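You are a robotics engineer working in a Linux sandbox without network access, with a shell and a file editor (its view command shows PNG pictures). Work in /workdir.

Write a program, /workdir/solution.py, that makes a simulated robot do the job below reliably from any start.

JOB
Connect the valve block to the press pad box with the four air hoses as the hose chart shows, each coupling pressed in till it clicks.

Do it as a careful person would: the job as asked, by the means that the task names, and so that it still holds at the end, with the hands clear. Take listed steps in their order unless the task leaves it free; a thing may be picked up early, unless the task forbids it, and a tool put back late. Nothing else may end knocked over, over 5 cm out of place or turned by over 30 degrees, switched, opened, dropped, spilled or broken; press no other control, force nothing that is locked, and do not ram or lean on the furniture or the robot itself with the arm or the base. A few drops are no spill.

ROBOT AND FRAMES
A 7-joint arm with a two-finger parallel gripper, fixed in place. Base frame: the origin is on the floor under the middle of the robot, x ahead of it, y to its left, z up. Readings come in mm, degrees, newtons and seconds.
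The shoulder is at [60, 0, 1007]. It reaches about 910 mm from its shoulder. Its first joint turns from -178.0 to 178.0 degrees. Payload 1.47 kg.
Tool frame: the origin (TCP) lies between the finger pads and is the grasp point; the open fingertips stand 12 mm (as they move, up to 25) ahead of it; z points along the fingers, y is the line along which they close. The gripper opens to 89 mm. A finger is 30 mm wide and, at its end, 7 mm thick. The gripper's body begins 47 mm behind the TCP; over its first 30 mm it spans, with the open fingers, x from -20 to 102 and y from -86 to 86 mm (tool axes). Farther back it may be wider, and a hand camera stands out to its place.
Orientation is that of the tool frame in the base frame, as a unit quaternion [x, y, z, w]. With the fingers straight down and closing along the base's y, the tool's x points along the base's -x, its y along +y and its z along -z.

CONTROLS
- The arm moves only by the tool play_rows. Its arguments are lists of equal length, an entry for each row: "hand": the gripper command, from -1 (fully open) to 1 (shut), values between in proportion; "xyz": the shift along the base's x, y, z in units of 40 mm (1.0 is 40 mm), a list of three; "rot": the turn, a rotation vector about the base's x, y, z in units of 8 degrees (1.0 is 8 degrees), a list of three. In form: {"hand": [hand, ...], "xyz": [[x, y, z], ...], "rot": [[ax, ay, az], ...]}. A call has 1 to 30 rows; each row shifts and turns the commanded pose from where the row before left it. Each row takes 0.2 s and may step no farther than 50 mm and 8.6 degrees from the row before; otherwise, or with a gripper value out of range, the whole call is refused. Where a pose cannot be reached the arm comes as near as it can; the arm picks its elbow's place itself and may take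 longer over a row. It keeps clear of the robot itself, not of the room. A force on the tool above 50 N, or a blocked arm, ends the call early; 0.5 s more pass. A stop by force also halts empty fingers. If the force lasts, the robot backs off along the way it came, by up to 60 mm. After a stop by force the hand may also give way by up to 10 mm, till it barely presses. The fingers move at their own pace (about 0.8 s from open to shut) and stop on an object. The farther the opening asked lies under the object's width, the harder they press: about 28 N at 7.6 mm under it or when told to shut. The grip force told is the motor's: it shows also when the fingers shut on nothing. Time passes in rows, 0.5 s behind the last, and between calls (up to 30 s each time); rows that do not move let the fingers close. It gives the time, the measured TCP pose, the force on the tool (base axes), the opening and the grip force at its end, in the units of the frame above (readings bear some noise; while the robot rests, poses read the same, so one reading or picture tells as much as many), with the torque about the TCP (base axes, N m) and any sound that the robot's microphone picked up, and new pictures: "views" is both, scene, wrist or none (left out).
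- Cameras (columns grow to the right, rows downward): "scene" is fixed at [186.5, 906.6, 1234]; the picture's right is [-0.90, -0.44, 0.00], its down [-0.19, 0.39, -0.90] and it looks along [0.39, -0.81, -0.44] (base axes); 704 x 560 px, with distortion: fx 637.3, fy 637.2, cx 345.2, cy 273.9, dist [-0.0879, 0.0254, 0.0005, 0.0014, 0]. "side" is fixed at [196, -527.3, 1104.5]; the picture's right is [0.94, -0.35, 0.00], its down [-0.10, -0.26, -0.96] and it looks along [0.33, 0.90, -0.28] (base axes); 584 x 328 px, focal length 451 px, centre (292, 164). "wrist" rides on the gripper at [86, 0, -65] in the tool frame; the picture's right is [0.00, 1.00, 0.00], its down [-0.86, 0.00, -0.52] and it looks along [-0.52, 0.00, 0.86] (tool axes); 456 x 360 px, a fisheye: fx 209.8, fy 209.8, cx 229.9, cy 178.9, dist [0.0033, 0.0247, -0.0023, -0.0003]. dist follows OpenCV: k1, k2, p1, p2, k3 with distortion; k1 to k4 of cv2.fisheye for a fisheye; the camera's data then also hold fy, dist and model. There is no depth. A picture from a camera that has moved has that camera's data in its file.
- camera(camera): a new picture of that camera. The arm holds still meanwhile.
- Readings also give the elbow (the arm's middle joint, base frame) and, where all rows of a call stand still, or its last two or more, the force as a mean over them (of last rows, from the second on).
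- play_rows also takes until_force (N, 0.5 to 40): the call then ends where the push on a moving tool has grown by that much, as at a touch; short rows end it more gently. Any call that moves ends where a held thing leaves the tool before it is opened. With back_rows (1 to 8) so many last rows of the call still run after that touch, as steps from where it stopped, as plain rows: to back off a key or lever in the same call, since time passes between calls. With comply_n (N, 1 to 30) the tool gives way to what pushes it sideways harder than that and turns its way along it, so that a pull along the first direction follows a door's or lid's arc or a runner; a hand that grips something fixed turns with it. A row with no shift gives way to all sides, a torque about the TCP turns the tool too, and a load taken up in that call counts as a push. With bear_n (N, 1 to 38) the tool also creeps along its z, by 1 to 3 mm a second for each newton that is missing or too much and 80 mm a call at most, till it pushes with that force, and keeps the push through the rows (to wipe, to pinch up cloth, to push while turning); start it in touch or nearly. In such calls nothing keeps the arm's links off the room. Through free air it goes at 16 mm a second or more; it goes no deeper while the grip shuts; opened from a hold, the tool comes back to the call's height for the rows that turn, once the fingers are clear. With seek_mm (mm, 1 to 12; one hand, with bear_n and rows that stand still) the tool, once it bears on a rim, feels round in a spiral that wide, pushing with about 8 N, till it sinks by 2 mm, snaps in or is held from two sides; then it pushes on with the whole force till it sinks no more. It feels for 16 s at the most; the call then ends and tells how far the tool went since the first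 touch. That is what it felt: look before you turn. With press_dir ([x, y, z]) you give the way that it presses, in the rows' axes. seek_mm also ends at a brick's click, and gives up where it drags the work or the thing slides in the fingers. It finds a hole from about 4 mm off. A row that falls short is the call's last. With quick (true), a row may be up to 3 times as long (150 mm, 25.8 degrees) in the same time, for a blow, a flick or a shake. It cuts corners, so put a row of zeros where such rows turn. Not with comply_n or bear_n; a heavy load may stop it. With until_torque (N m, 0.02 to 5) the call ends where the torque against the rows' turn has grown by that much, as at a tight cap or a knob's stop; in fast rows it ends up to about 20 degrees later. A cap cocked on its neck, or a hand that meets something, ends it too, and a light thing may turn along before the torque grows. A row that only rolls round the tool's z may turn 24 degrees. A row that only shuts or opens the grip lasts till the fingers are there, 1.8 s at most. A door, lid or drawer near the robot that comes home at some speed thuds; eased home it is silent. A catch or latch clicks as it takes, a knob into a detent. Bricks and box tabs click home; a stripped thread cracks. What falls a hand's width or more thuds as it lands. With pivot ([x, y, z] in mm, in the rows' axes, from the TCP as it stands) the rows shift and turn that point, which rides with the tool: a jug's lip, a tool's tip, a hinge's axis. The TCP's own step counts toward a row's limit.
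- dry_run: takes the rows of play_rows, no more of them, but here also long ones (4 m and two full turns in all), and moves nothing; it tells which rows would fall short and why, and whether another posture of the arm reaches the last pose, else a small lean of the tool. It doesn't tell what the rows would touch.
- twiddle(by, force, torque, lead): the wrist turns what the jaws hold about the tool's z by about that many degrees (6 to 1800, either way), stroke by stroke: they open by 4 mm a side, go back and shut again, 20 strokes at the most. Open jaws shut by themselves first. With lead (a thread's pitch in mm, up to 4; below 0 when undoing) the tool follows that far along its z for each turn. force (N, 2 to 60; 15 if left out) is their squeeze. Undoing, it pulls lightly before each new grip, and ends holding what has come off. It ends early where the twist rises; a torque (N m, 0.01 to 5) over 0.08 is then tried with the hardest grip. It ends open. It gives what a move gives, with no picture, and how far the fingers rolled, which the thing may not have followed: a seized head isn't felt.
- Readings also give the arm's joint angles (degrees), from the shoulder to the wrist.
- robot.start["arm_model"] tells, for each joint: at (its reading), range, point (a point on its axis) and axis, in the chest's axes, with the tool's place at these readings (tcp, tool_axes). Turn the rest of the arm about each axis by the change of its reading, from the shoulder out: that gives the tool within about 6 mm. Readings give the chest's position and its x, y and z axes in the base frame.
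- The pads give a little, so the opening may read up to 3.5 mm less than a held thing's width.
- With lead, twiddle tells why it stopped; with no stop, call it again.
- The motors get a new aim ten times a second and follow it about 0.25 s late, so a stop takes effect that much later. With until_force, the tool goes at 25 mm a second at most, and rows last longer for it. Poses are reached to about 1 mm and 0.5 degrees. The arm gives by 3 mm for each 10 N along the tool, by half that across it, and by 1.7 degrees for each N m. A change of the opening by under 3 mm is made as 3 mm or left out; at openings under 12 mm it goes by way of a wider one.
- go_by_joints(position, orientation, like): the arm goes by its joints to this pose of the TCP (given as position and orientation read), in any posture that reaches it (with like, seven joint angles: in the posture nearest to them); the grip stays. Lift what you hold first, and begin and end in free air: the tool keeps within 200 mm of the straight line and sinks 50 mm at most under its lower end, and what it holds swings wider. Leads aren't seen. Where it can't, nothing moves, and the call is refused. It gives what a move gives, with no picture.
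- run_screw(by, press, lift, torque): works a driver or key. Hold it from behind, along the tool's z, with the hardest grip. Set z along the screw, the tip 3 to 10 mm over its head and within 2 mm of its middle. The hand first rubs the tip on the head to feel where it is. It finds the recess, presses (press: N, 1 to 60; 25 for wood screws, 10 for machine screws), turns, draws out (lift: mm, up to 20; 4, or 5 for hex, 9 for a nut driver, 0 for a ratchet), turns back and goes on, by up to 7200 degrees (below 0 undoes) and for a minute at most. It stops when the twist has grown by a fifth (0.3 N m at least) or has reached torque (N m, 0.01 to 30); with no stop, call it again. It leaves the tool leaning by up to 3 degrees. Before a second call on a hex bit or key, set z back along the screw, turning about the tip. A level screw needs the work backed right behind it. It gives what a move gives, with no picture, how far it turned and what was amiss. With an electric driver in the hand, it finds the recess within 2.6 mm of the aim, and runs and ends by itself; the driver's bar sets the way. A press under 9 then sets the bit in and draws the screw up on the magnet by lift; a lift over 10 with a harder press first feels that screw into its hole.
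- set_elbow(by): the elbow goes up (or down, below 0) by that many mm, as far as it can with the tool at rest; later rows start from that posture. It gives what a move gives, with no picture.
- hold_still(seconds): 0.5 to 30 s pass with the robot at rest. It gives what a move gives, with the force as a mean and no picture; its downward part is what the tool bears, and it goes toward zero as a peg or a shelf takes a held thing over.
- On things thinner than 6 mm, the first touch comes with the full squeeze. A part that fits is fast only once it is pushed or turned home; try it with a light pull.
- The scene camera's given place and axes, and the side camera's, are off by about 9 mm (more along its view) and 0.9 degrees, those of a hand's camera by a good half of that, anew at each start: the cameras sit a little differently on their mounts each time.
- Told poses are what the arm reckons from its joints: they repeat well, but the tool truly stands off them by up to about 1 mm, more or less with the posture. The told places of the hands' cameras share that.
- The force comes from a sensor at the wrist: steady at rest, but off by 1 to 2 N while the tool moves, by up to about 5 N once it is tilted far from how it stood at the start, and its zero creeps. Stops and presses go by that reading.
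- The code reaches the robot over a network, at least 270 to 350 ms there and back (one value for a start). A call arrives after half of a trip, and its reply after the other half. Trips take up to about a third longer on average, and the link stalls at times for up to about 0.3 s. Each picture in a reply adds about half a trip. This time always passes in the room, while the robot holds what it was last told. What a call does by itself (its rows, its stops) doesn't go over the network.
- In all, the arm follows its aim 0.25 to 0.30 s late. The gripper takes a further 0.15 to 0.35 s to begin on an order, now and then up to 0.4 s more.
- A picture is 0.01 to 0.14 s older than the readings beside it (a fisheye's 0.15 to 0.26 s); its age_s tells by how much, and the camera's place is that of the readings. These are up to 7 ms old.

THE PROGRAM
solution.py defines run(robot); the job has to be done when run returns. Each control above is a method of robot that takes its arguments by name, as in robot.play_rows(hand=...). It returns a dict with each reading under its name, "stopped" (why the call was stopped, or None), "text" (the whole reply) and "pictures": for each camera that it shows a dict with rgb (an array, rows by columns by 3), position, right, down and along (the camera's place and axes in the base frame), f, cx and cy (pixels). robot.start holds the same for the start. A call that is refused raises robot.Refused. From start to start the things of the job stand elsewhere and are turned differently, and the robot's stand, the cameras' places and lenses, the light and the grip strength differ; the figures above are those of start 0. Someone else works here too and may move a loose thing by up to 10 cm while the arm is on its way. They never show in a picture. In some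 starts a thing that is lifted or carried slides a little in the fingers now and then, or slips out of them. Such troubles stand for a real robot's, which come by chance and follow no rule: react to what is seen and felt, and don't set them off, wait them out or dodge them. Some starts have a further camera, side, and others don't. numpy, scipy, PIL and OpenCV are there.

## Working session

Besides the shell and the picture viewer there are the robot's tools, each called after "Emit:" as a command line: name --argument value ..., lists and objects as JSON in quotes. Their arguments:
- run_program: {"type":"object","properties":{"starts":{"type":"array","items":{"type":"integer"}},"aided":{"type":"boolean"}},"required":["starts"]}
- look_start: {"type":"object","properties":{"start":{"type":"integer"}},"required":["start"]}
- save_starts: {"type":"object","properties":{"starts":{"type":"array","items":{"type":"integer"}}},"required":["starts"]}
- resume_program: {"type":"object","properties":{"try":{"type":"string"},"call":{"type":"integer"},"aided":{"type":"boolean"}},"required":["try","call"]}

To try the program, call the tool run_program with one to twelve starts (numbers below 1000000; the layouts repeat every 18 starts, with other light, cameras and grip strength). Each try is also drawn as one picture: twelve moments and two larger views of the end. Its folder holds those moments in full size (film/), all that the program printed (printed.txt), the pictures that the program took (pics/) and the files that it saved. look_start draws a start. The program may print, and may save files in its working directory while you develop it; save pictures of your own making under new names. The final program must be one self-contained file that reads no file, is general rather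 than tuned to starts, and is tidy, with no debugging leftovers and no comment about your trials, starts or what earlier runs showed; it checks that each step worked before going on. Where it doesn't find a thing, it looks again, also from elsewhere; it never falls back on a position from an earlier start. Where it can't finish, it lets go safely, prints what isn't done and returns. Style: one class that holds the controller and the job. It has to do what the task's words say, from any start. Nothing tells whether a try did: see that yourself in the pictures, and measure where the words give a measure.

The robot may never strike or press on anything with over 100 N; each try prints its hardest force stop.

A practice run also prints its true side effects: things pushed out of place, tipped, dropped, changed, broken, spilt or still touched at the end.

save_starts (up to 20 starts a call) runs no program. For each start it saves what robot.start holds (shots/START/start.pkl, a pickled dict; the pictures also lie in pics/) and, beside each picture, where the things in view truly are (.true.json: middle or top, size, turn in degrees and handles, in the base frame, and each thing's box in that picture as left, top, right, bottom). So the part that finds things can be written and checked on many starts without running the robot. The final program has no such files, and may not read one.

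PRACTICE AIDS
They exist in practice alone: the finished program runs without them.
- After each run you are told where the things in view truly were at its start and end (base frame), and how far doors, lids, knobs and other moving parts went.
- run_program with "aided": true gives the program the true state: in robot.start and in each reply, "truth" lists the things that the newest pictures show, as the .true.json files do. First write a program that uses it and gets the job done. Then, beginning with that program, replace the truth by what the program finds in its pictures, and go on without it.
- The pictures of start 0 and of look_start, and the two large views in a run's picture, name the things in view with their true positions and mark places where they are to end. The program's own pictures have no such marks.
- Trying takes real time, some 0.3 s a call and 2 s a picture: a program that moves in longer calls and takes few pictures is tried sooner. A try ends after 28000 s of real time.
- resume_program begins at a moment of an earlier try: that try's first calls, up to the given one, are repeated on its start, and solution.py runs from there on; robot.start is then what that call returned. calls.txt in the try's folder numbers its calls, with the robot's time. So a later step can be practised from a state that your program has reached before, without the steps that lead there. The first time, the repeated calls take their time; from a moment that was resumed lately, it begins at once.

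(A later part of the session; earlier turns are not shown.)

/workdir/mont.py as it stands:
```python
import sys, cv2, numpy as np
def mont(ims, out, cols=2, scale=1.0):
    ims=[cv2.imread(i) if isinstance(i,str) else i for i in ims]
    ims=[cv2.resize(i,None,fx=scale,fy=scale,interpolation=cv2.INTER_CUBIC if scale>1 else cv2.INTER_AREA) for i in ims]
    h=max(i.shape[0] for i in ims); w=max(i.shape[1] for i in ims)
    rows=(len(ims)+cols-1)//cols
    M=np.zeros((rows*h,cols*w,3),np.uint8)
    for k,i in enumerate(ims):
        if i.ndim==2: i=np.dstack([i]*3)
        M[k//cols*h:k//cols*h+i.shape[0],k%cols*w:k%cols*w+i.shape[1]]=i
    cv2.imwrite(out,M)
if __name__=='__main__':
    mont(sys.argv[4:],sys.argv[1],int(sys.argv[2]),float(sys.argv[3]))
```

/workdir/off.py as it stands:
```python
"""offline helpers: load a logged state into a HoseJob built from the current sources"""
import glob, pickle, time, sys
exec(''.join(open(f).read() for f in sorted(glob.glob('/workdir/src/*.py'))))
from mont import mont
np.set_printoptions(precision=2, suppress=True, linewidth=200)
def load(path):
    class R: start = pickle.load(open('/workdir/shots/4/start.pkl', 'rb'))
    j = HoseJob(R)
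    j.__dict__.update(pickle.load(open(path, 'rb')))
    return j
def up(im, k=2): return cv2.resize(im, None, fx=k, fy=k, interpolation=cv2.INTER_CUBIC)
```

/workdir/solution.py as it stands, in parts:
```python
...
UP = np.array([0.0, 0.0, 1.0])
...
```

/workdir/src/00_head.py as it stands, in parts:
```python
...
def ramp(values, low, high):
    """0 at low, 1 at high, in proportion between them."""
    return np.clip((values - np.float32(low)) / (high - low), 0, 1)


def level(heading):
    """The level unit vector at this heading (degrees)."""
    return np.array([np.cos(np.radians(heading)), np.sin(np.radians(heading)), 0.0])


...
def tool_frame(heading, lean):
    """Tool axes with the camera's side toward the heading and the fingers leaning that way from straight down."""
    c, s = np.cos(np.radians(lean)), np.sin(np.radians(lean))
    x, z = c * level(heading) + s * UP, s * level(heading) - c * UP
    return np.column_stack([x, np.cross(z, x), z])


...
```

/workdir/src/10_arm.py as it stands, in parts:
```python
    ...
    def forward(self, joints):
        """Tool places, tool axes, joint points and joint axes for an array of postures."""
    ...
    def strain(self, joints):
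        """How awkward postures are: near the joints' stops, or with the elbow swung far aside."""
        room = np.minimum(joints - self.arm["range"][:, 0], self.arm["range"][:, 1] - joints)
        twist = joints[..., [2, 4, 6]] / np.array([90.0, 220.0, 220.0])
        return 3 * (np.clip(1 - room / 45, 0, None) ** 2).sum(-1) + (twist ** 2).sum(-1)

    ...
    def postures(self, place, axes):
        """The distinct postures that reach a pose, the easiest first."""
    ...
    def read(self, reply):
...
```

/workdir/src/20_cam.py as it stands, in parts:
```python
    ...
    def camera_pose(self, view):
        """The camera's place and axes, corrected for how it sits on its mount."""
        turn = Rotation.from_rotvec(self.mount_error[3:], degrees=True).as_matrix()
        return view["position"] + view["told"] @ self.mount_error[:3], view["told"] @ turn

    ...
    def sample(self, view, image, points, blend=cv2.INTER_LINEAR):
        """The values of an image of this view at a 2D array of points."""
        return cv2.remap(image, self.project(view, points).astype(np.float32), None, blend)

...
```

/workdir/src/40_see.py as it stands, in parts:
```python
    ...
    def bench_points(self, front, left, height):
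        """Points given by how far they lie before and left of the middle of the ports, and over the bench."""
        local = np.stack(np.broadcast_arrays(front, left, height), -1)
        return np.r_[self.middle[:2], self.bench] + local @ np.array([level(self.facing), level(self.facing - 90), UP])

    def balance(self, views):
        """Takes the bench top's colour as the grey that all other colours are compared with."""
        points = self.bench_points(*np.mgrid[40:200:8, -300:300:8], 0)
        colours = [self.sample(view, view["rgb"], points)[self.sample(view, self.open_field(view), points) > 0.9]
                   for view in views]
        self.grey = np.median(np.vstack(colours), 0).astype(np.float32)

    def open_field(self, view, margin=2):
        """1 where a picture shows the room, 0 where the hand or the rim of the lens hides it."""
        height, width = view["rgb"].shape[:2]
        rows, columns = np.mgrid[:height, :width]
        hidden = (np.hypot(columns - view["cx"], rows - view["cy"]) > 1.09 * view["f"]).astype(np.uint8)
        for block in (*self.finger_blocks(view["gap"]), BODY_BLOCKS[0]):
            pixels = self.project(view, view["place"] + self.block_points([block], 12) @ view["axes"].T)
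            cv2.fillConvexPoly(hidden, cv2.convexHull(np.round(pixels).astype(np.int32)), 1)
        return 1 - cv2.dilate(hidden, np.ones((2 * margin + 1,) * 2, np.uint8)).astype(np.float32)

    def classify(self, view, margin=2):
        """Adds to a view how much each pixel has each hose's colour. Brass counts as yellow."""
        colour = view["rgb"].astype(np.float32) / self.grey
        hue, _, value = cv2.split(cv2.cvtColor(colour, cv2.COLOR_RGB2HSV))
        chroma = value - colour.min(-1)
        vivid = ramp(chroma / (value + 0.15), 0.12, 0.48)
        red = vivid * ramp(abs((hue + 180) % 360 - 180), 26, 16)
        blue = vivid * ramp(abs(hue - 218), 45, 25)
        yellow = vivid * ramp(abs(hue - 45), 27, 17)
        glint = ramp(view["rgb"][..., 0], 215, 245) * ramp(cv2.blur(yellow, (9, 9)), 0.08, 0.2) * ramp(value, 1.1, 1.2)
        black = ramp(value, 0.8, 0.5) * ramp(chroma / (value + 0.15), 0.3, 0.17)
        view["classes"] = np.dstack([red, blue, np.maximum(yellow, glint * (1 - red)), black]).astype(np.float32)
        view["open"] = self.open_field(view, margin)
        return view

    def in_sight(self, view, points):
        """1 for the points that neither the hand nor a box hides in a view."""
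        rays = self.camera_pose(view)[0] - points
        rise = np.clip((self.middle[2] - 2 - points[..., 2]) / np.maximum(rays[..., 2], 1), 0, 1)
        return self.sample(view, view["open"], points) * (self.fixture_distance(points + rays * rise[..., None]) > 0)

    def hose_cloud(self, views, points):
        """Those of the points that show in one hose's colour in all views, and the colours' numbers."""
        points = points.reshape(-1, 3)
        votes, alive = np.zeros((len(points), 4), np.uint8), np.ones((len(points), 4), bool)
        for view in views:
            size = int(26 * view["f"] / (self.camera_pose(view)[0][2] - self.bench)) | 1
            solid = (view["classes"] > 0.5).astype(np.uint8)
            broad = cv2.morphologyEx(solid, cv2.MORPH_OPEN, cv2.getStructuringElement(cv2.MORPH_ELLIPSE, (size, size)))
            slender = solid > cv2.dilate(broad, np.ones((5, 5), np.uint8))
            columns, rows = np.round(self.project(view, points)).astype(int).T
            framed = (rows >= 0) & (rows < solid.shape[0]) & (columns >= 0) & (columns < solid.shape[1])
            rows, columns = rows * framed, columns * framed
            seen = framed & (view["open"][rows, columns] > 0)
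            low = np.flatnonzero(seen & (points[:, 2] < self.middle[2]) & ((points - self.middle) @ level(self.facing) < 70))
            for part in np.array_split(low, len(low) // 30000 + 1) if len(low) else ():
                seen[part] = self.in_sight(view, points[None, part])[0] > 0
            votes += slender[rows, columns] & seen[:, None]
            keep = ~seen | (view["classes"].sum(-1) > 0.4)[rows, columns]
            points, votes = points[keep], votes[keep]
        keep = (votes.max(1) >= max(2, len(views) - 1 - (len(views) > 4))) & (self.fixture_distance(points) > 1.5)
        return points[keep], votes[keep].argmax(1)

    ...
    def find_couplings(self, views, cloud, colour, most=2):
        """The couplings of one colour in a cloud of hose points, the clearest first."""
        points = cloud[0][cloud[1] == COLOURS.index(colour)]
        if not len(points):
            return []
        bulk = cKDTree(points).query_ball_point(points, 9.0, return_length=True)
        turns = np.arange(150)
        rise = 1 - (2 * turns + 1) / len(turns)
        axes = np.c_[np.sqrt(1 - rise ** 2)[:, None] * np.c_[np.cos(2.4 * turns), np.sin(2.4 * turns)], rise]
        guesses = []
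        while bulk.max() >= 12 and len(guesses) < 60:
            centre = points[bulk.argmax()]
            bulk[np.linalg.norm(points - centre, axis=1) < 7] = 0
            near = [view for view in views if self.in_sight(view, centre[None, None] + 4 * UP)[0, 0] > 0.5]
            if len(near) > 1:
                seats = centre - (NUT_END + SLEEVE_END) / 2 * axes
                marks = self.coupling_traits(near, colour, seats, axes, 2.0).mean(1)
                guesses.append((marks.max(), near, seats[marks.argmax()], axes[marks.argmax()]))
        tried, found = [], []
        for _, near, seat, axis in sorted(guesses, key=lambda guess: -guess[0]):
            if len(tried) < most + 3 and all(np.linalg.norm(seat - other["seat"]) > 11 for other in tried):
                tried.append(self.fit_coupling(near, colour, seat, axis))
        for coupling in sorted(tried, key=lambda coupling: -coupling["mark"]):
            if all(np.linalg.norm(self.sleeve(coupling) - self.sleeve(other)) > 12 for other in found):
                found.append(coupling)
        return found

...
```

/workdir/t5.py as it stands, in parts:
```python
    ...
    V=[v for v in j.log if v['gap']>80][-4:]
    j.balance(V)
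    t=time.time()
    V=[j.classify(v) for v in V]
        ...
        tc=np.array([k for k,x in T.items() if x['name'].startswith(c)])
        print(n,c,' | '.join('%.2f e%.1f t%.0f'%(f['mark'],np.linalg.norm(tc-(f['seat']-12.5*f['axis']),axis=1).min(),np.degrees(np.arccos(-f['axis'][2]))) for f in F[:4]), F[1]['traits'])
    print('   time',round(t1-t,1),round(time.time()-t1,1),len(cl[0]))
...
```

View /workdir/start0/pics/000_scene.png

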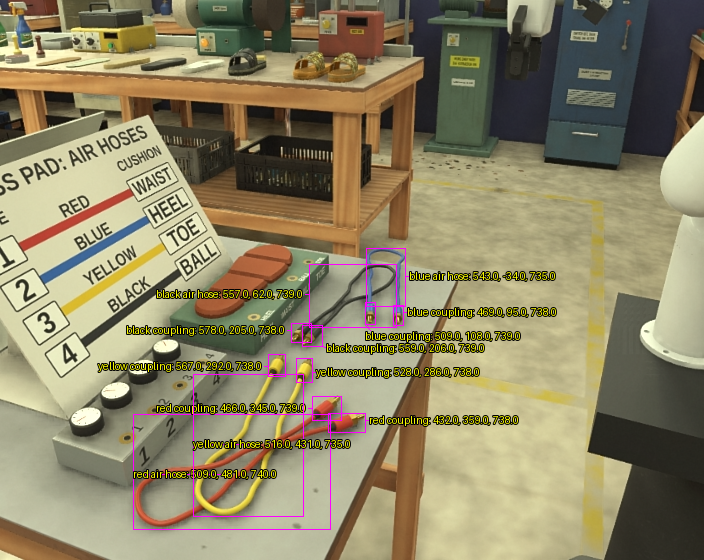

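```bash
cd /workdir && cat > t6.py <<'E'
from off import *
ims=[]
for n in (0,3,10,14):
    j=load(f'data/a{n}.pkl')
    V=[v for v in j.log if v['gap']>80][-4:]
    ims+= [v['rgb'][...,::-1].copy() for v in V]
mont(ims,'v/a.png',4)
E
python3 t6.py; cat shots/0/pics/*scene.true.json | head -c 3000
```

```text
{"time_s": 0.0, "things": [{"name": "red air hose", "centre": [509.0, 481.0, 740.0], "corners": [[577.0, 556.0, 740.0], [539.0, 579.0, 734.0], [444.0, 378.0, 739.0], [471.0, 366.0, 738.0]], "top_z": 746.0, "box": [133, 414, 330, 529]}, {"name": "red coupling", "centre": [432.0, 359.0, 738.0], "size": [15.0, 15.0, 48.0], "yaw": -26.0, "tilt": 89, "foot_top_z": [729.0, 747.0], "box": [328, 413, 365, 432]}, {"name": "red coupling", "centre": [466.0, 345.0, 739.0], "size": [15.0, 15.0, 48.0], "yaw": -23.0, "tilt": 91, "foot_top_z": [729.0, 748.0], "box": [312, 396, 341, 420]}, {"name": "blue air hose", "centre": [543.0, -34.0, 735.0], "corners": [[601.0, -125.0, 732.0], [518.0, 88.0, 741.0], [477.0, 74.0, 738.0], [554.0, -135.0, 732.0]], "top_z": 741.0, "box": [366, 248, 405, 306]}, {"name": "blue coupling", "centre": [469.0, 95.0, 738.0], "size": [15.0, 15.0, 48.0], "yaw": 35.0, "tilt": 90, "foot_top_z": [731.0, 746.0], "box": [393, 305, 403, 325]}, {"name": "blue coupling", "centre": [509.0, 108.0, 739.0], "size": [15.0, 15.0, 48.0], "yaw": -55.0, "tilt": 84, "foot_top_z": [728.0, 749.0], "box": [365, 302, 375, 324]}, {"name": "yellow air hose", "centre": [516.0, 431.0, 735.0], "corners": [[561.0, 314.0, 738.0], [516.0, 534.0, 740.0], [475.0, 532.0, 737.0], [523.0, 307.0, 738.0]], "top_z": 740.0, "box": [193, 374, 303, 516]}, {"name": "yellow coupling", "centre": [528.0, 286.0, 738.0], "size": [15.0, 15.0, 48.0], "yaw": -169.0, "tilt": 90, "foot_top_z": [730.0, 746.0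], "box": [296, 358, 312, 382]}, {"name": "yellow coupling", "centre": [567.0, 292.0, 738.0], "size": [15.0, 15.0, 48.0], "yaw": -168.0, "tilt": 90, "foot_top_z": [730.0, 746.0], "box": [268, 354, 285, 376]}, {"name": "black air hose", "centre": [557.0, 62.0, 739.0], "corners": [[577.0, 183.0, 738.0], [558.0, 184.0, 741.0], [524.0, -30.0, 747.0], [572.0, -40.0, 742.0]], "top_z": 747.0, "box": [309, 264, 396, 327]}, {"name": "black coupling", "centre": [559.0, 206.0, 739.0], "size": [15.0, 15.0, 48.0], "yaw": -77.0, "tilt": 83, "foot_top_z": [728.0, 749.0], "box": [302, 325, 322, 346]}, {"name": "black coupling", "centre": [578.0, 205.0, 738.0], "size": [15.0, 15.0, 48.0], "yaw": 177.0, "tilt": 90, "foot_top_z": [730.0, 747.0], "box": [291, 323, 311, 342]}]}
```

View /workdir/v/a.png

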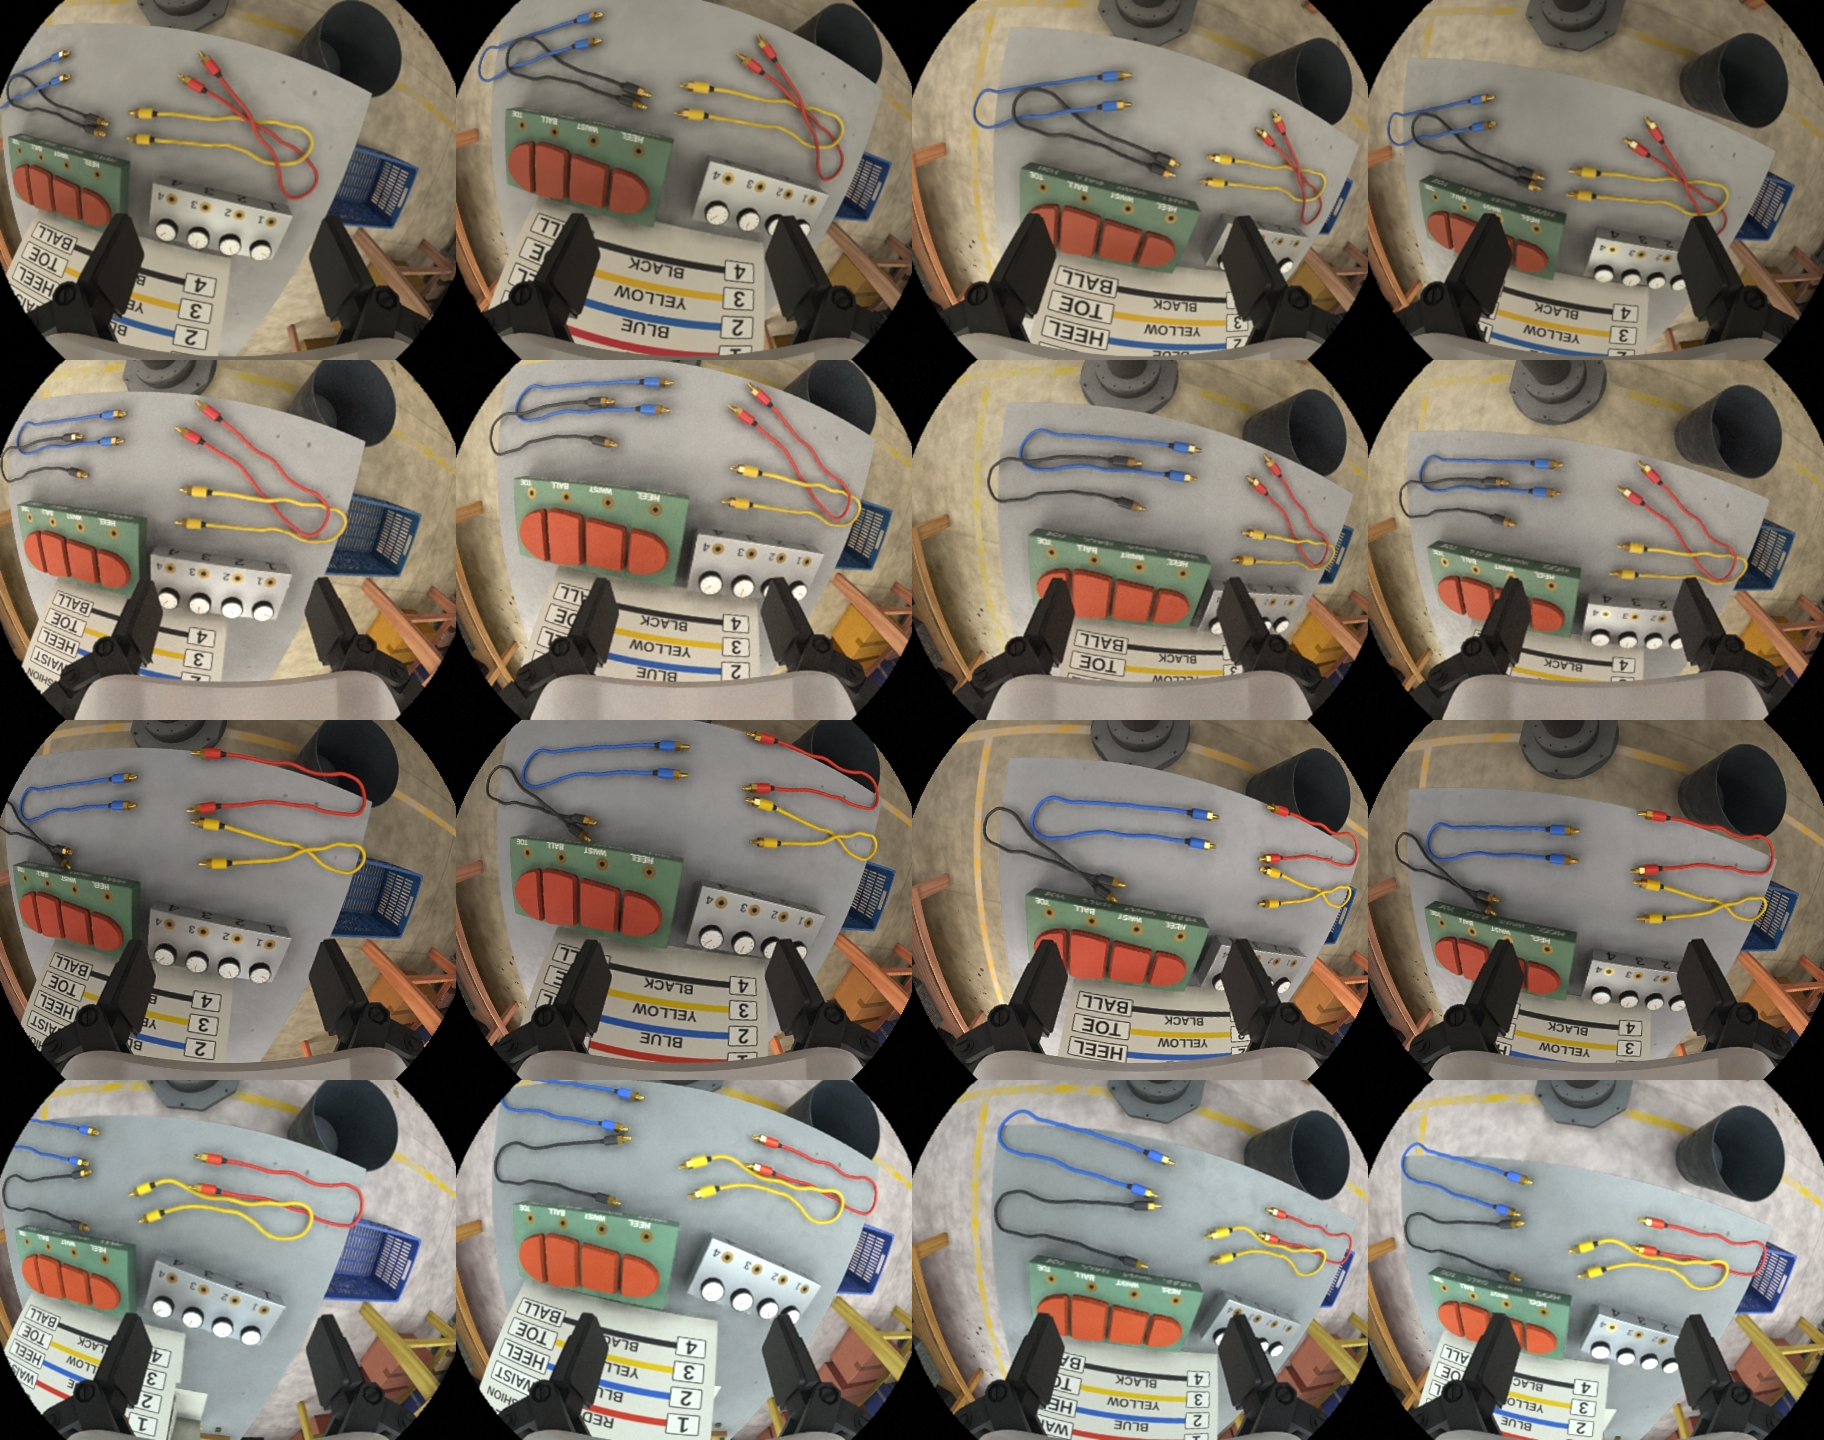

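```bash
cd /workdir && cat > t6.py <<'E'
from off import *
ims=[]
for n in (0,10,14):
    j=load(f'data/a{n}.pkl')
    V=[v for v in j.log if v['gap']>80]
    j.balance(V[-4:])
    for v in (V[-1],j.log[-1]):
        j.classify(v)
        c=v['classes']
        val=(v['rgb']/j.grey).max(-1)
        ims+=[v['rgb'][...,::-1].copy(), cv2.applyColorMap(np.clip(val*255,0,255).astype(np.uint8)//25*25,cv2.COLORMAP_TURBO)]
mont(ims,'v/a.png',4)
E
python3 t6.py
```

```text
(no output)
```

View /workdir/v/a.png

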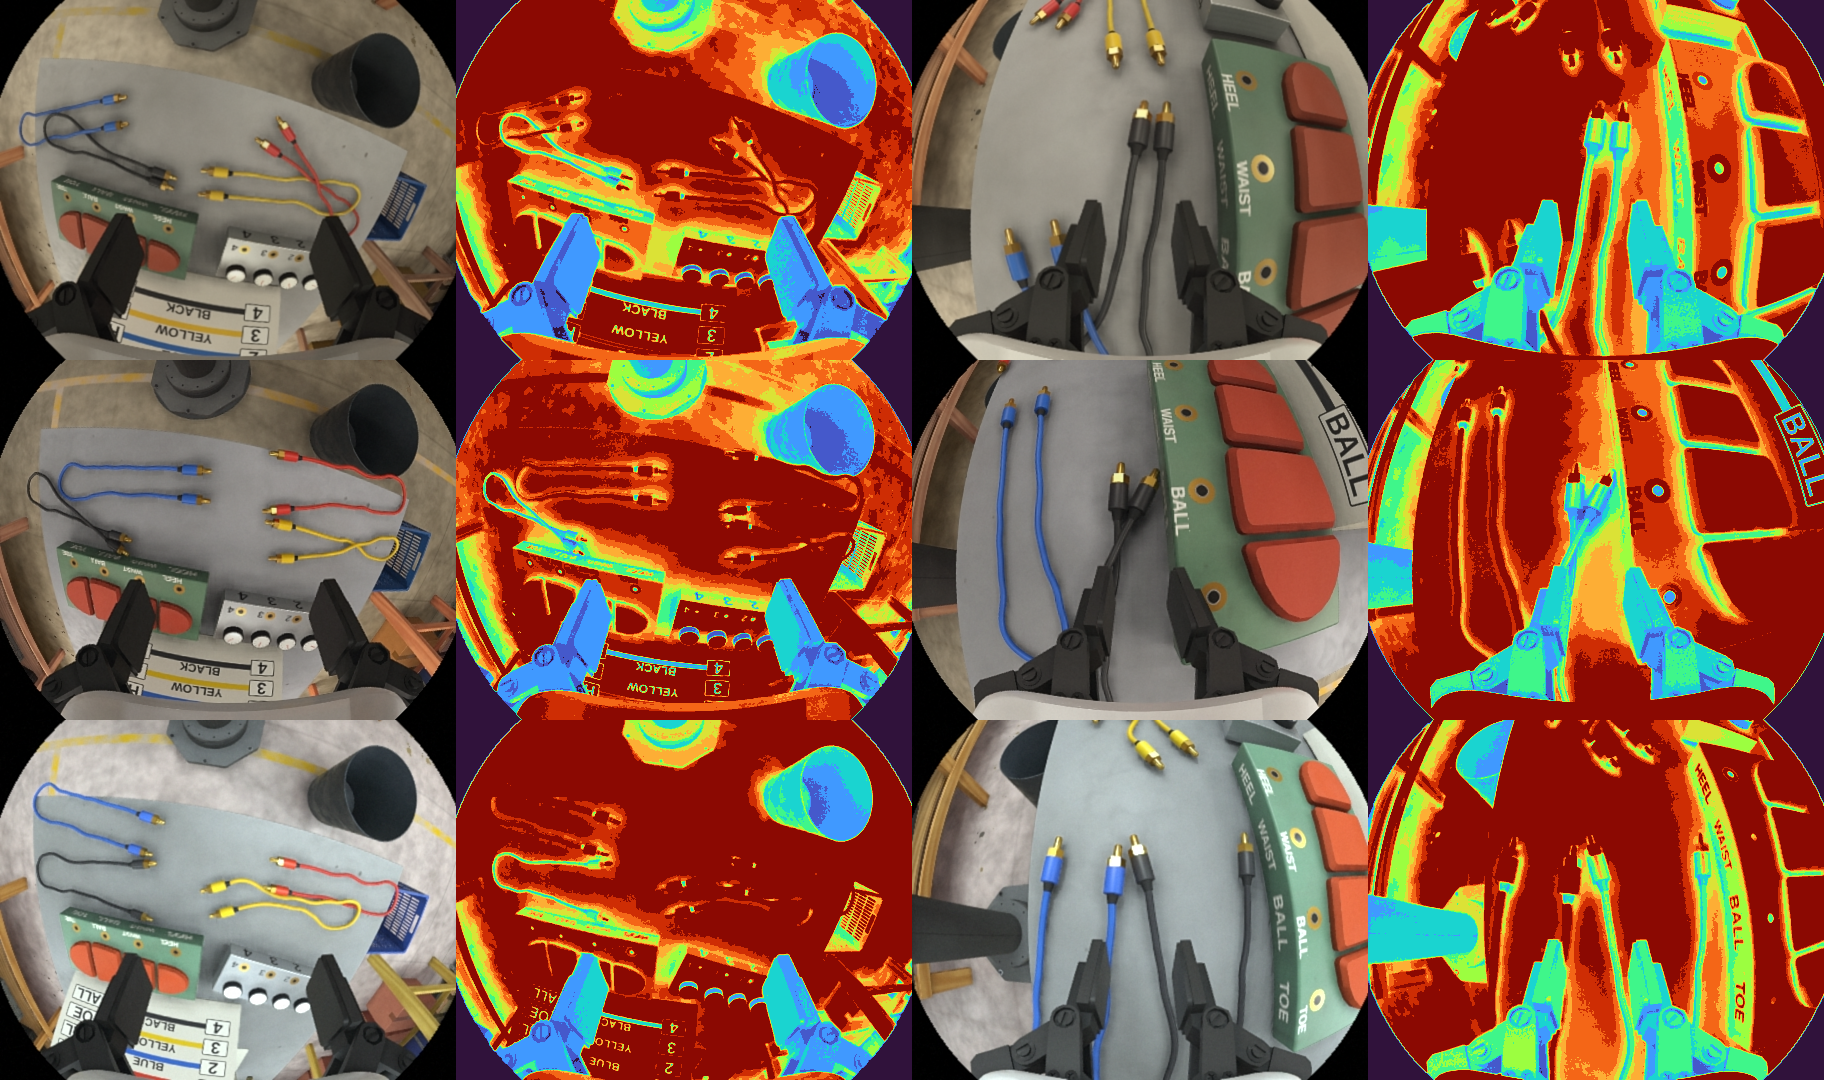

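```bash
cd /workdir && python3 - <<'E'
s=open('src/40_see.py').read()
a=s.index('    def balance(self'); b=s.index('    def open_field')
s=s[:a]+s[b:]
a=s.index('    def classify(self'); b=s.index('    def in_sight')
s=s[:a]+'''    def classify(self, view):
        """Adds to a view how much each pixel has each hose's colour. Brass counts as yellow."""
        view["open"] = self.open_field(view)
        spots = self.bench_points(*np.mgrid[50:220:6, -360:360:6], 0)
        greys = self.sample(view, view["rgb"], spots)[self.sample(view, view["open"], spots) > 0.9]
        self.grey = np.median(greys, 0).astype(np.float32) if len(greys) > 300 else self.grey
        colour = view["rgb"].astype(np.float32) / self.grey
        hue, _, value = cv2.split(cv2.cvtColor(colour, cv2.COLOR_RGB2HSV))
        tint = (value - colour.min(-1)) / (value + 0.15)
        vivid = ramp(tint, 0.12, 0.48)
        red = vivid * ramp(abs((hue + 180) % 360 - 180), 26, 16)
        blue = vivid * ramp(abs(hue - 218), 45, 25)
        yellow = vivid * ramp(abs(hue - 45), 27, 17)
        glint = ramp(view["rgb"][..., 0], 215, 245) * ramp(cv2.blur(yellow, (9, 9)), 0.08, 0.2) * ramp(value, 1.1, 1.2)
        green = ramp(colour[..., 1] - colour[..., ::2].max(-1), 0.03, 0.07)
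        size = int(40 * view["f"] / (self.camera_pose(view)[0][2] - self.bench)) | 1
        ground = cv2.morphologyEx(np.minimum(cv2.blur(value, (3, 3)), 1), cv2.MORPH_CLOSE, np.ones((size, size), np.uint8))
        black = ramp(value / (ground + 1e-3), 0.8, 0.55) * ramp(tint, 0.3, 0.17) * (1 - green)
        view["classes"] = np.dstack([red, blue, np.maximum(yellow, glint * (1 - red)), black]).astype(np.float32)
        return view

'''+s[b:]
open('src/40_see.py','w').write(s)
E
cat > t6.py <<'E'
from off import *
ims=[]
for n in (0,10,14):
    j=load(f'data/a{n}.pkl')
    V=[v for v in j.log if v['gap']>80]
    for v in (V[-1],j.log[-1]):
        j.classify(v)
        ims+=[v['rgb'][...,::-1].copy(), cls(v)]
mont(ims,'v/a.png',4)
E
cat >> off.py <<'E'
def cls(v): return np.clip((v['classes']@np.array([(0,0,255),(255,80,0),(0,220,255),(255,255,255)]))*v['open'][...,None]+(1-v['open'][...,None])*[0,60,0],0,255).astype(np.uint8)
E
python3 t6.py
```

```text
(no output)
```

View /workdir/v/a.png

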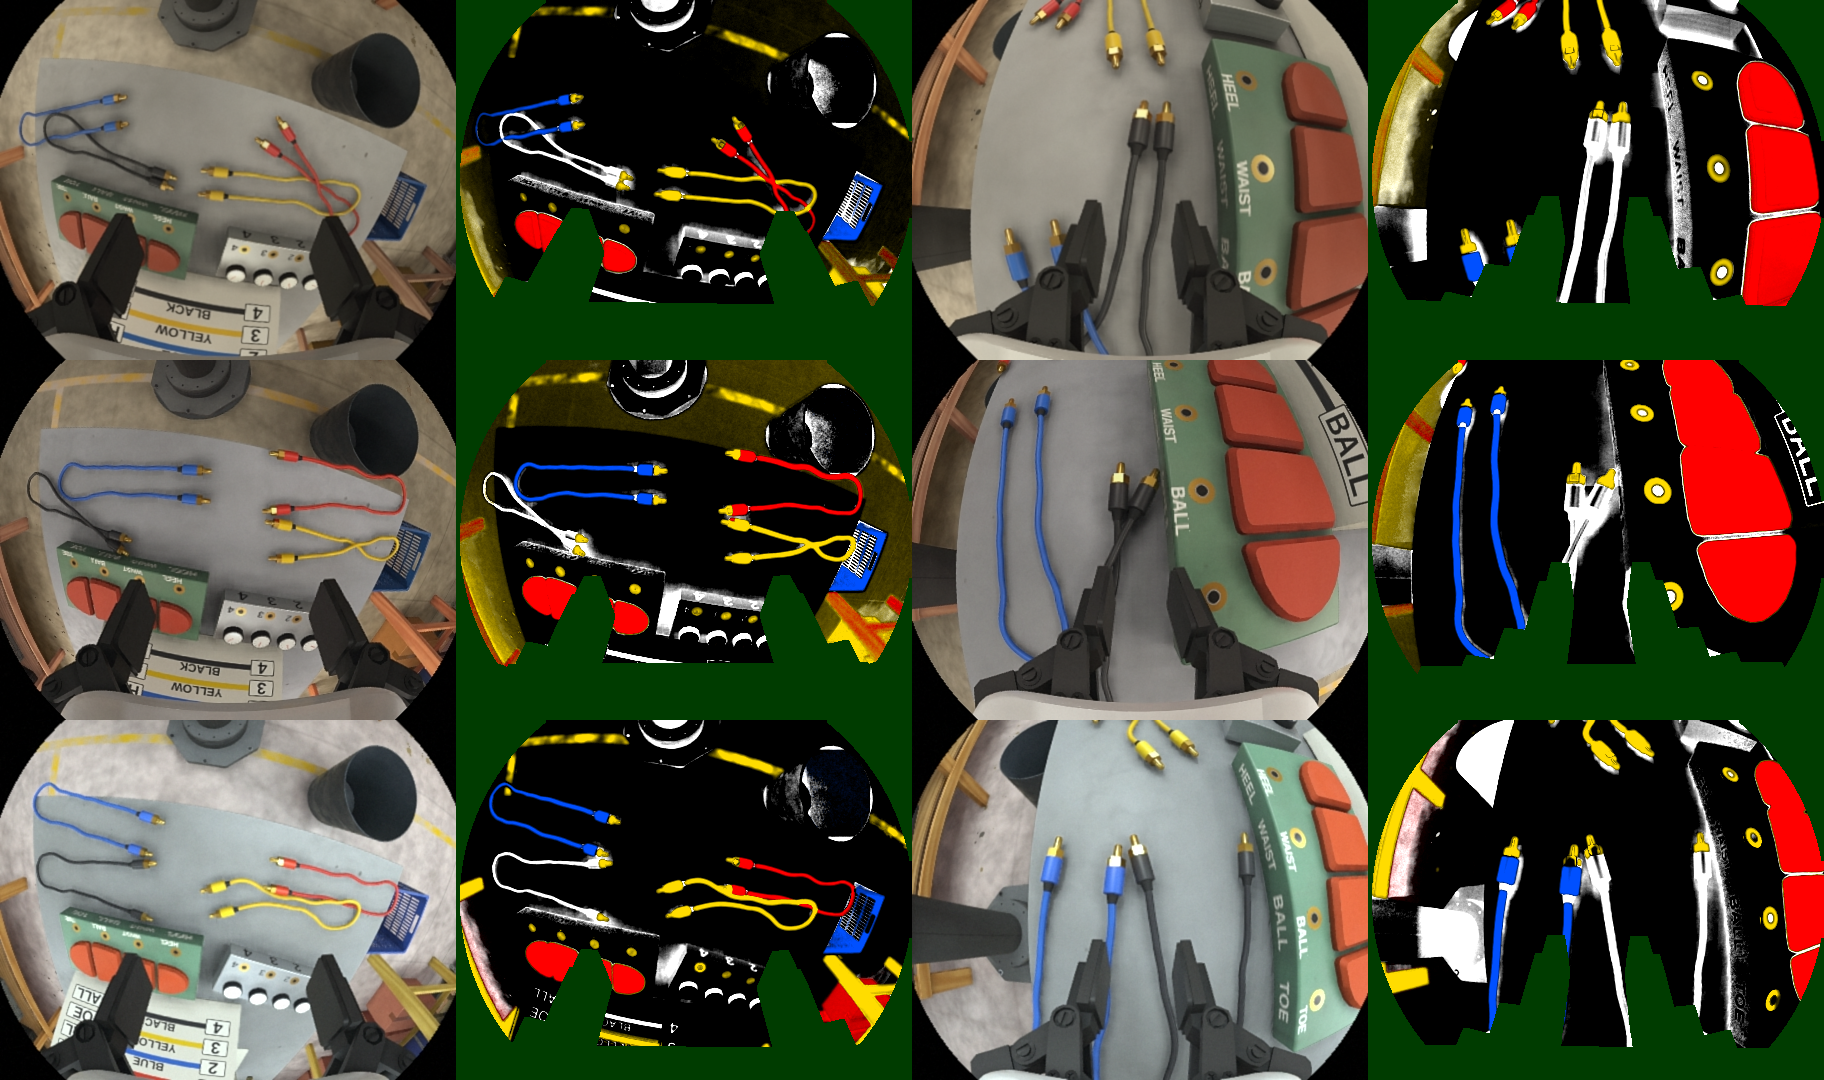

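```bash
cd /workdir && python3 - <<'E'
s=open('src/40_see.py').read()
s=s.replace('''            size = int(26 * view["f"] / (self.camera_pose(view)[0][2] - self.bench)) | 1
            solid = (view["classes"] > 0.5).astype(np.uint8)
            broad = cv2.morphologyEx(solid, cv2.MORPH_OPEN, cv2.getStructuringElement(cv2.MORPH_ELLIPSE, (size, size)))
            slender = solid > cv2.dilate(broad, np.ones((5, 5), np.uint8))
''','')
s=s.replace('''        return view

    def in_sight''','''        solid = (view["classes"] > 0.5).astype(np.uint8)
        broad = cv2.morphologyEx(solid, cv2.MORPH_OPEN, cv2.getStructuringElement(cv2.MORPH_ELLIPSE, (size, size)))
        view["slender"] = solid > cv2.dilate(broad, np.ones((7, 7), np.uint8))
        return view

    def in_sight''')
s=s.replace('solid.shape[0]','view["open"].shape[0]').replace('solid.shape[1]','view["open"].shape[1]').replace('votes += slender[','votes += view["slender"][')
s=s.replace('''return_length=True)
        turns''','''return_length=True)
        bulk *= 1 + 4 * (cKDTree(cloud[0][cloud[1] == COLOURS.index("yellow")]).query(points)[0] < 17)
        turns''')
open('src/40_see.py','w').write(s)
s=open('t5.py').read().replace('    j.balance(V)\n','').replace(", F[1]['traits'])",")")
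open('t5.py','w').write(s)
E
python3 t5.py
```

```text
0 red 0.80 e1.0 t90 | 0.78 e1.1 t93 | 0.45 e77.8 t86 | 0.40 e115.9 t77
0 blue 0.73 e2.8 t81 | 0.70 e1.7 t88
0 yellow 0.84 e0.7 t88 | 0.81 e0.5 t87
0 black 0.74 e2.6 t93 | 0.74 e1.7 t86
   time 0.8 1.8 3951
3 red 0.78 e1.1 t90 | 0.77 e0.8 t89 | 0.41 e218.0 t83
3 blue 0.74 e0.6 t90 | 0.74 e1.3 t89
3 yellow 0.79 e0.8 t92 | 0.79 e0.8 t97
3 black 0.77 e1.1 t95 | 0.72 e1.9 t89
   time 0.7 1.9 4846
6 red 0.90 e1.8 t87 | 0.89 e1.2 t90 | 0.48 e158.0 t79 | 0.43 e153.3 t91
6 blue 0.84 e3.6 t87 | 0.81 e2.7 t82
6 yellow 0.83 e1.2 t88 | 0.83 e1.1 t92 | 0.70 e44.7 t101
6 black 0.88 e3.2 t92 | 0.83 e3.2 t95
   time 0.7 1.9 9014
8 red 0.81 e0.5 t90 | 0.78 e1.4 t93 | 0.42 e25.2 t101
8 blue 0.71 e1.0 t86 | 0.71 e1.6 t86 | 0.39 e523.6 t64 | 0.36 e514.3 t61
8 yellow 0.81 e0.3 t93 | 0.78 e1.1 t90
8 black 0.85 e0.7 t96 | 0.84 e0.8 t95
   time 0.8 1.9 6206
9 red 0.77 e0.5 t88 | 0.75 e0.6 t99 | 0.42 e44.1 t96
9 blue 0.75 e1.7 t89 | 0.72 e1.2 t87
9 yellow 0.80 e0.7 t98 | 0.80 e0.8 t87
9 black 0.82 e0.9 t95 | 0.81 e1.3 t99
   time 0.8 1.9 5628
10 red 0.87 e0.6 t92 | 0.85 e1.8 t90
10 blue 0.87 e1.0 t89 | 0.87 e1.3 t90
10 yellow 0.87 e0.4 t88 | 0.82 e1.0 t90
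10 black 0.76 e0.8 t87 | 0.72 e0.9 t91
   time 0.8 1.9 8432
12 red 0.73 e0.3 t90 | 0.69 e0.8 t92 | 0.41 e135.8 t83
12 blue 0.66 e0.7 t86 | 0.66 e0.8 t84
12 yellow 0.75 e0.6 t93 | 0.72 e0.4 t94 | 0.63 e100.6 t82
12 black 0.79 e0.9 t96 | 0.79 e0.5 t94
   time 0.8 1.8 4883
14 red 0.79 e1.3 t91 | 0.72 e1.6 t93 | 0.45 e71.3 t93
14 blue 0.76 e1.3 t88 | 0.75 e1.0 t90
14 yellow 0.87 e0.4 t88 | 0.86 e0.8 t88 | 0.59 e425.0 t28
14 black 0.82 e3.1 t91 | 0.78 e1.6 t93
   time 0.7 1.8 5985
```

```bash
cd /workdir && cat > t6.py <<'E'
from off import *
import json
for n in range(18):
    T={}
    for f in glob.glob(f'shots/{n}/pics/*.true.json'):
        for t in json.load(open(f))['things']: T[t['name']]=t
    print(n,[(k[:9],v['centre'][:2],v.get('yaw')) for k,v in T.items() if 'hose' not in k and 'coupl' not in k])
j=load('data/a0.pkl'); print([t for t in j.log[-5]['truth'] if 'coupl' not in t['name'] and 'air hose' not in t['name']])
print(j.arm['range'].T, j.arm['point'])
E
python3 t6.py; head -20 t4.py
```

```text
0 []
1 []
2 []
3 [('press pad', [591.0, 292.0], -75.0), ('valve blo', [538.0, 573.0], -74.0)]
4 [('press pad', [720.0, 25.0], -86.0), ('valve blo', [689.0, 311.0], -85.0)]
5 [('press pad', [630.0, -21.0], -99.0), ('valve blo', [672.0, 278.0], -101.0)]
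6 [('press pad', [701.0, 65.0], -82.0)]
7 [('press pad', [659.0, 60.0], -85.0), ('valve blo', [635.0, 326.0], -82.0)]
8 []
9 [('valve blo', [629.0, 442.0], -77.0)]
10 []
11 [('press pad', [684.0, 29.0], -98.0), ('valve blo', [705.0, 324.0], -98.0)]
12 [('press pad', [710.0, 52.0], -93.0)]
13 [('valve blo', [715.0, 362.0], -99.0)]
14 [('press pad', [725.0, -124.0], -100.0)]
15 [('press pad', [662.0, 224.0], -76.0), ('valve blo', [569.0, 508.0], -73.0)]
16 []
17 [('valve blo', [645.0, 93.0], -101.0)]
[{'name': 'valve block', 'centre': [653.0, 448.0, 756.0], 'size': [218.0, 95.0, 51.0], 'yaw': -85.0, 'tilt': 0, 'foot_top_z': [731.0, 782.0]}, {'name': 'press pad box', 'centre': [690.0, 146.0, 755.0], 'size': [285.0, 138.0, 49.0], 'yaw': -85.0, 'tilt': 0, 'foot_top_z': [731.0, 780.0]}, {'name': 'hose chart', 'centre': [852.0, 296.0, 866.0], 'size': [429.0, 197.0, 271.0], 'yaw': -85.0, 'tilt': 0, 'foot_top_z': [731.0, 1002.0]}]
[[-175. -116. -175.   -3. -175.  -95. -175.]
 [ 175.  118.  175.  181.  175.  178.  175.]] [[ 60.    0.    0. ]
 [ 60.    0.    0. ]
 [-75.4  74.4 248.9]
 [-33.4  59.  276.4]
 [288.3 -70.2 332.3]
 [288.3 -70.2 332.3]
 [358.3 -99.6 235.3]]
from off import *
ims=[]
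for n in (0,3,6,8,9,10,12,14):
    j=load(f'data/a{n}.pkl')
    front=level(j.facing); left=np.cross(front,UP)
    F,L=np.meshgrid(np.arange(40,200,8),np.arange(-300,300,8))
    P=np.r_[j.middle[:2],j.bench]+F[...,None]*front+L[...,None]*left
    out=[]
    for v in j.log:
        c=j.sample(v,v['rgb'],P).reshape(-1,3); c=c[c.sum(1)>150]
        out.append(np.median(c,0).astype(int).tolist())
    print(n,out[::2])
    for v in j.log[-3::2]:
        ims.append(v['rgb'][60:240,110:350,::-1])
mont(ims,'v/a.png',4,2)
```

```bash
cd /workdir && cat > t6.py <<'E'
from off import *
for n in (0,3,8,14):
    j=load(f'data/a{n}.pkl')
    for l in ('1','4','TOE'):
        p=j.ports[l]; f=level(j.facing)
        R=tool_frame(j.facing+180,68)
        out=[]
        for d,h in ((12,27),(100,110)):
            q=j.postures(p+f*d+UP*h,R)
            if len(q):
                w=j.forward(q[:1])[2][0]
                out.append(f"{q[0].round().astype(int)} s{j.strain(q[0]):.1f} w{w[4].round().astype(int)}")
            else: out.append('none')
        print(n,l,p[:2].round(),*out)
E
python3 t6.py
```

```text
0 1 [617. 522.] [  53   55   -1   81 -104   46  134] s0.6 w[400 451 937] [ 74  63  -7  67  98 -54 -56] s0.3 w[269 559 932]
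0 4 [631. 369.] [ 56  60  -6  99  58 -51 -17] s0.1 w[362 371 821] [ 70  41 -11 119  67 -52 -17] s0.1 w[274 365 905]
0 TOE [652.  42.] [  3  48   1 133   0 -69   0] s0.5 w[384  23 818] [  3  26   0 157   0 -71   0] s1.3 w[296  16 901]
3 1 [485. 642.] [ 75  61 -11  73 -87  46 128] s0.5 w[276 543 932] [ 82  43  -8  90 -85  54 127] s0.5 w[ 189  526 1014]
3 4 [530. 487.] [ 72  63  -6  89  73 -51 -27] s0.1 w[262 472 825] [ 86  46 -12 107  84 -53 -28] s0.2 w[175 458 909]
3 TOE [570. 178.] [ 62  55 -36 143  14 -70  34] s0.8 w[318  89 830] [ 58  26 -24 165  20 -73  14] s2.1 w[223  95 903]
8 1 [752. 323.] [ 40  57  -6  78 -97  45 133] s0.6 w[524 332 934] [ 56  69 -10  56 106 -56 -63] s0.4 w[444 484 937]
8 4 [719. 166.] [ 38  61  -6  96  62 -51 -19] s0.1 w[470 266 819] [ 52  43 -11 116  72 -52 -20] s0.1 w[385 291 903]
8 TOE [ 619. -128.] [  4  50 -15 136   6 -71  13] s0.7 w[357 -68 817] [  2  26  -9 160   8 -73   5] s1.7 w[275 -34 899]
14 1 [781. 232.] [ 34  79   5  53  78 -49 -54] s0.2 w[548 359 846] [ 46  54  -3  87  81 -51 -41] s0.2 w[456 372 918]
14 4 [726.  92.] [ 30  57  -9 108  45 -51  -6] s0.1 w[468 170 818] [ 44  37 -13 129  53 -53  -7] s0.1 w[383 194 901]
14 TOE [ 661. -212.] [-31  51   9 124  -7 -62  -7] s0.2 w[ 404 -133  818] [-32  29   8 148  -9 -65  -3] s0.5 w[ 317 -115  901]
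```

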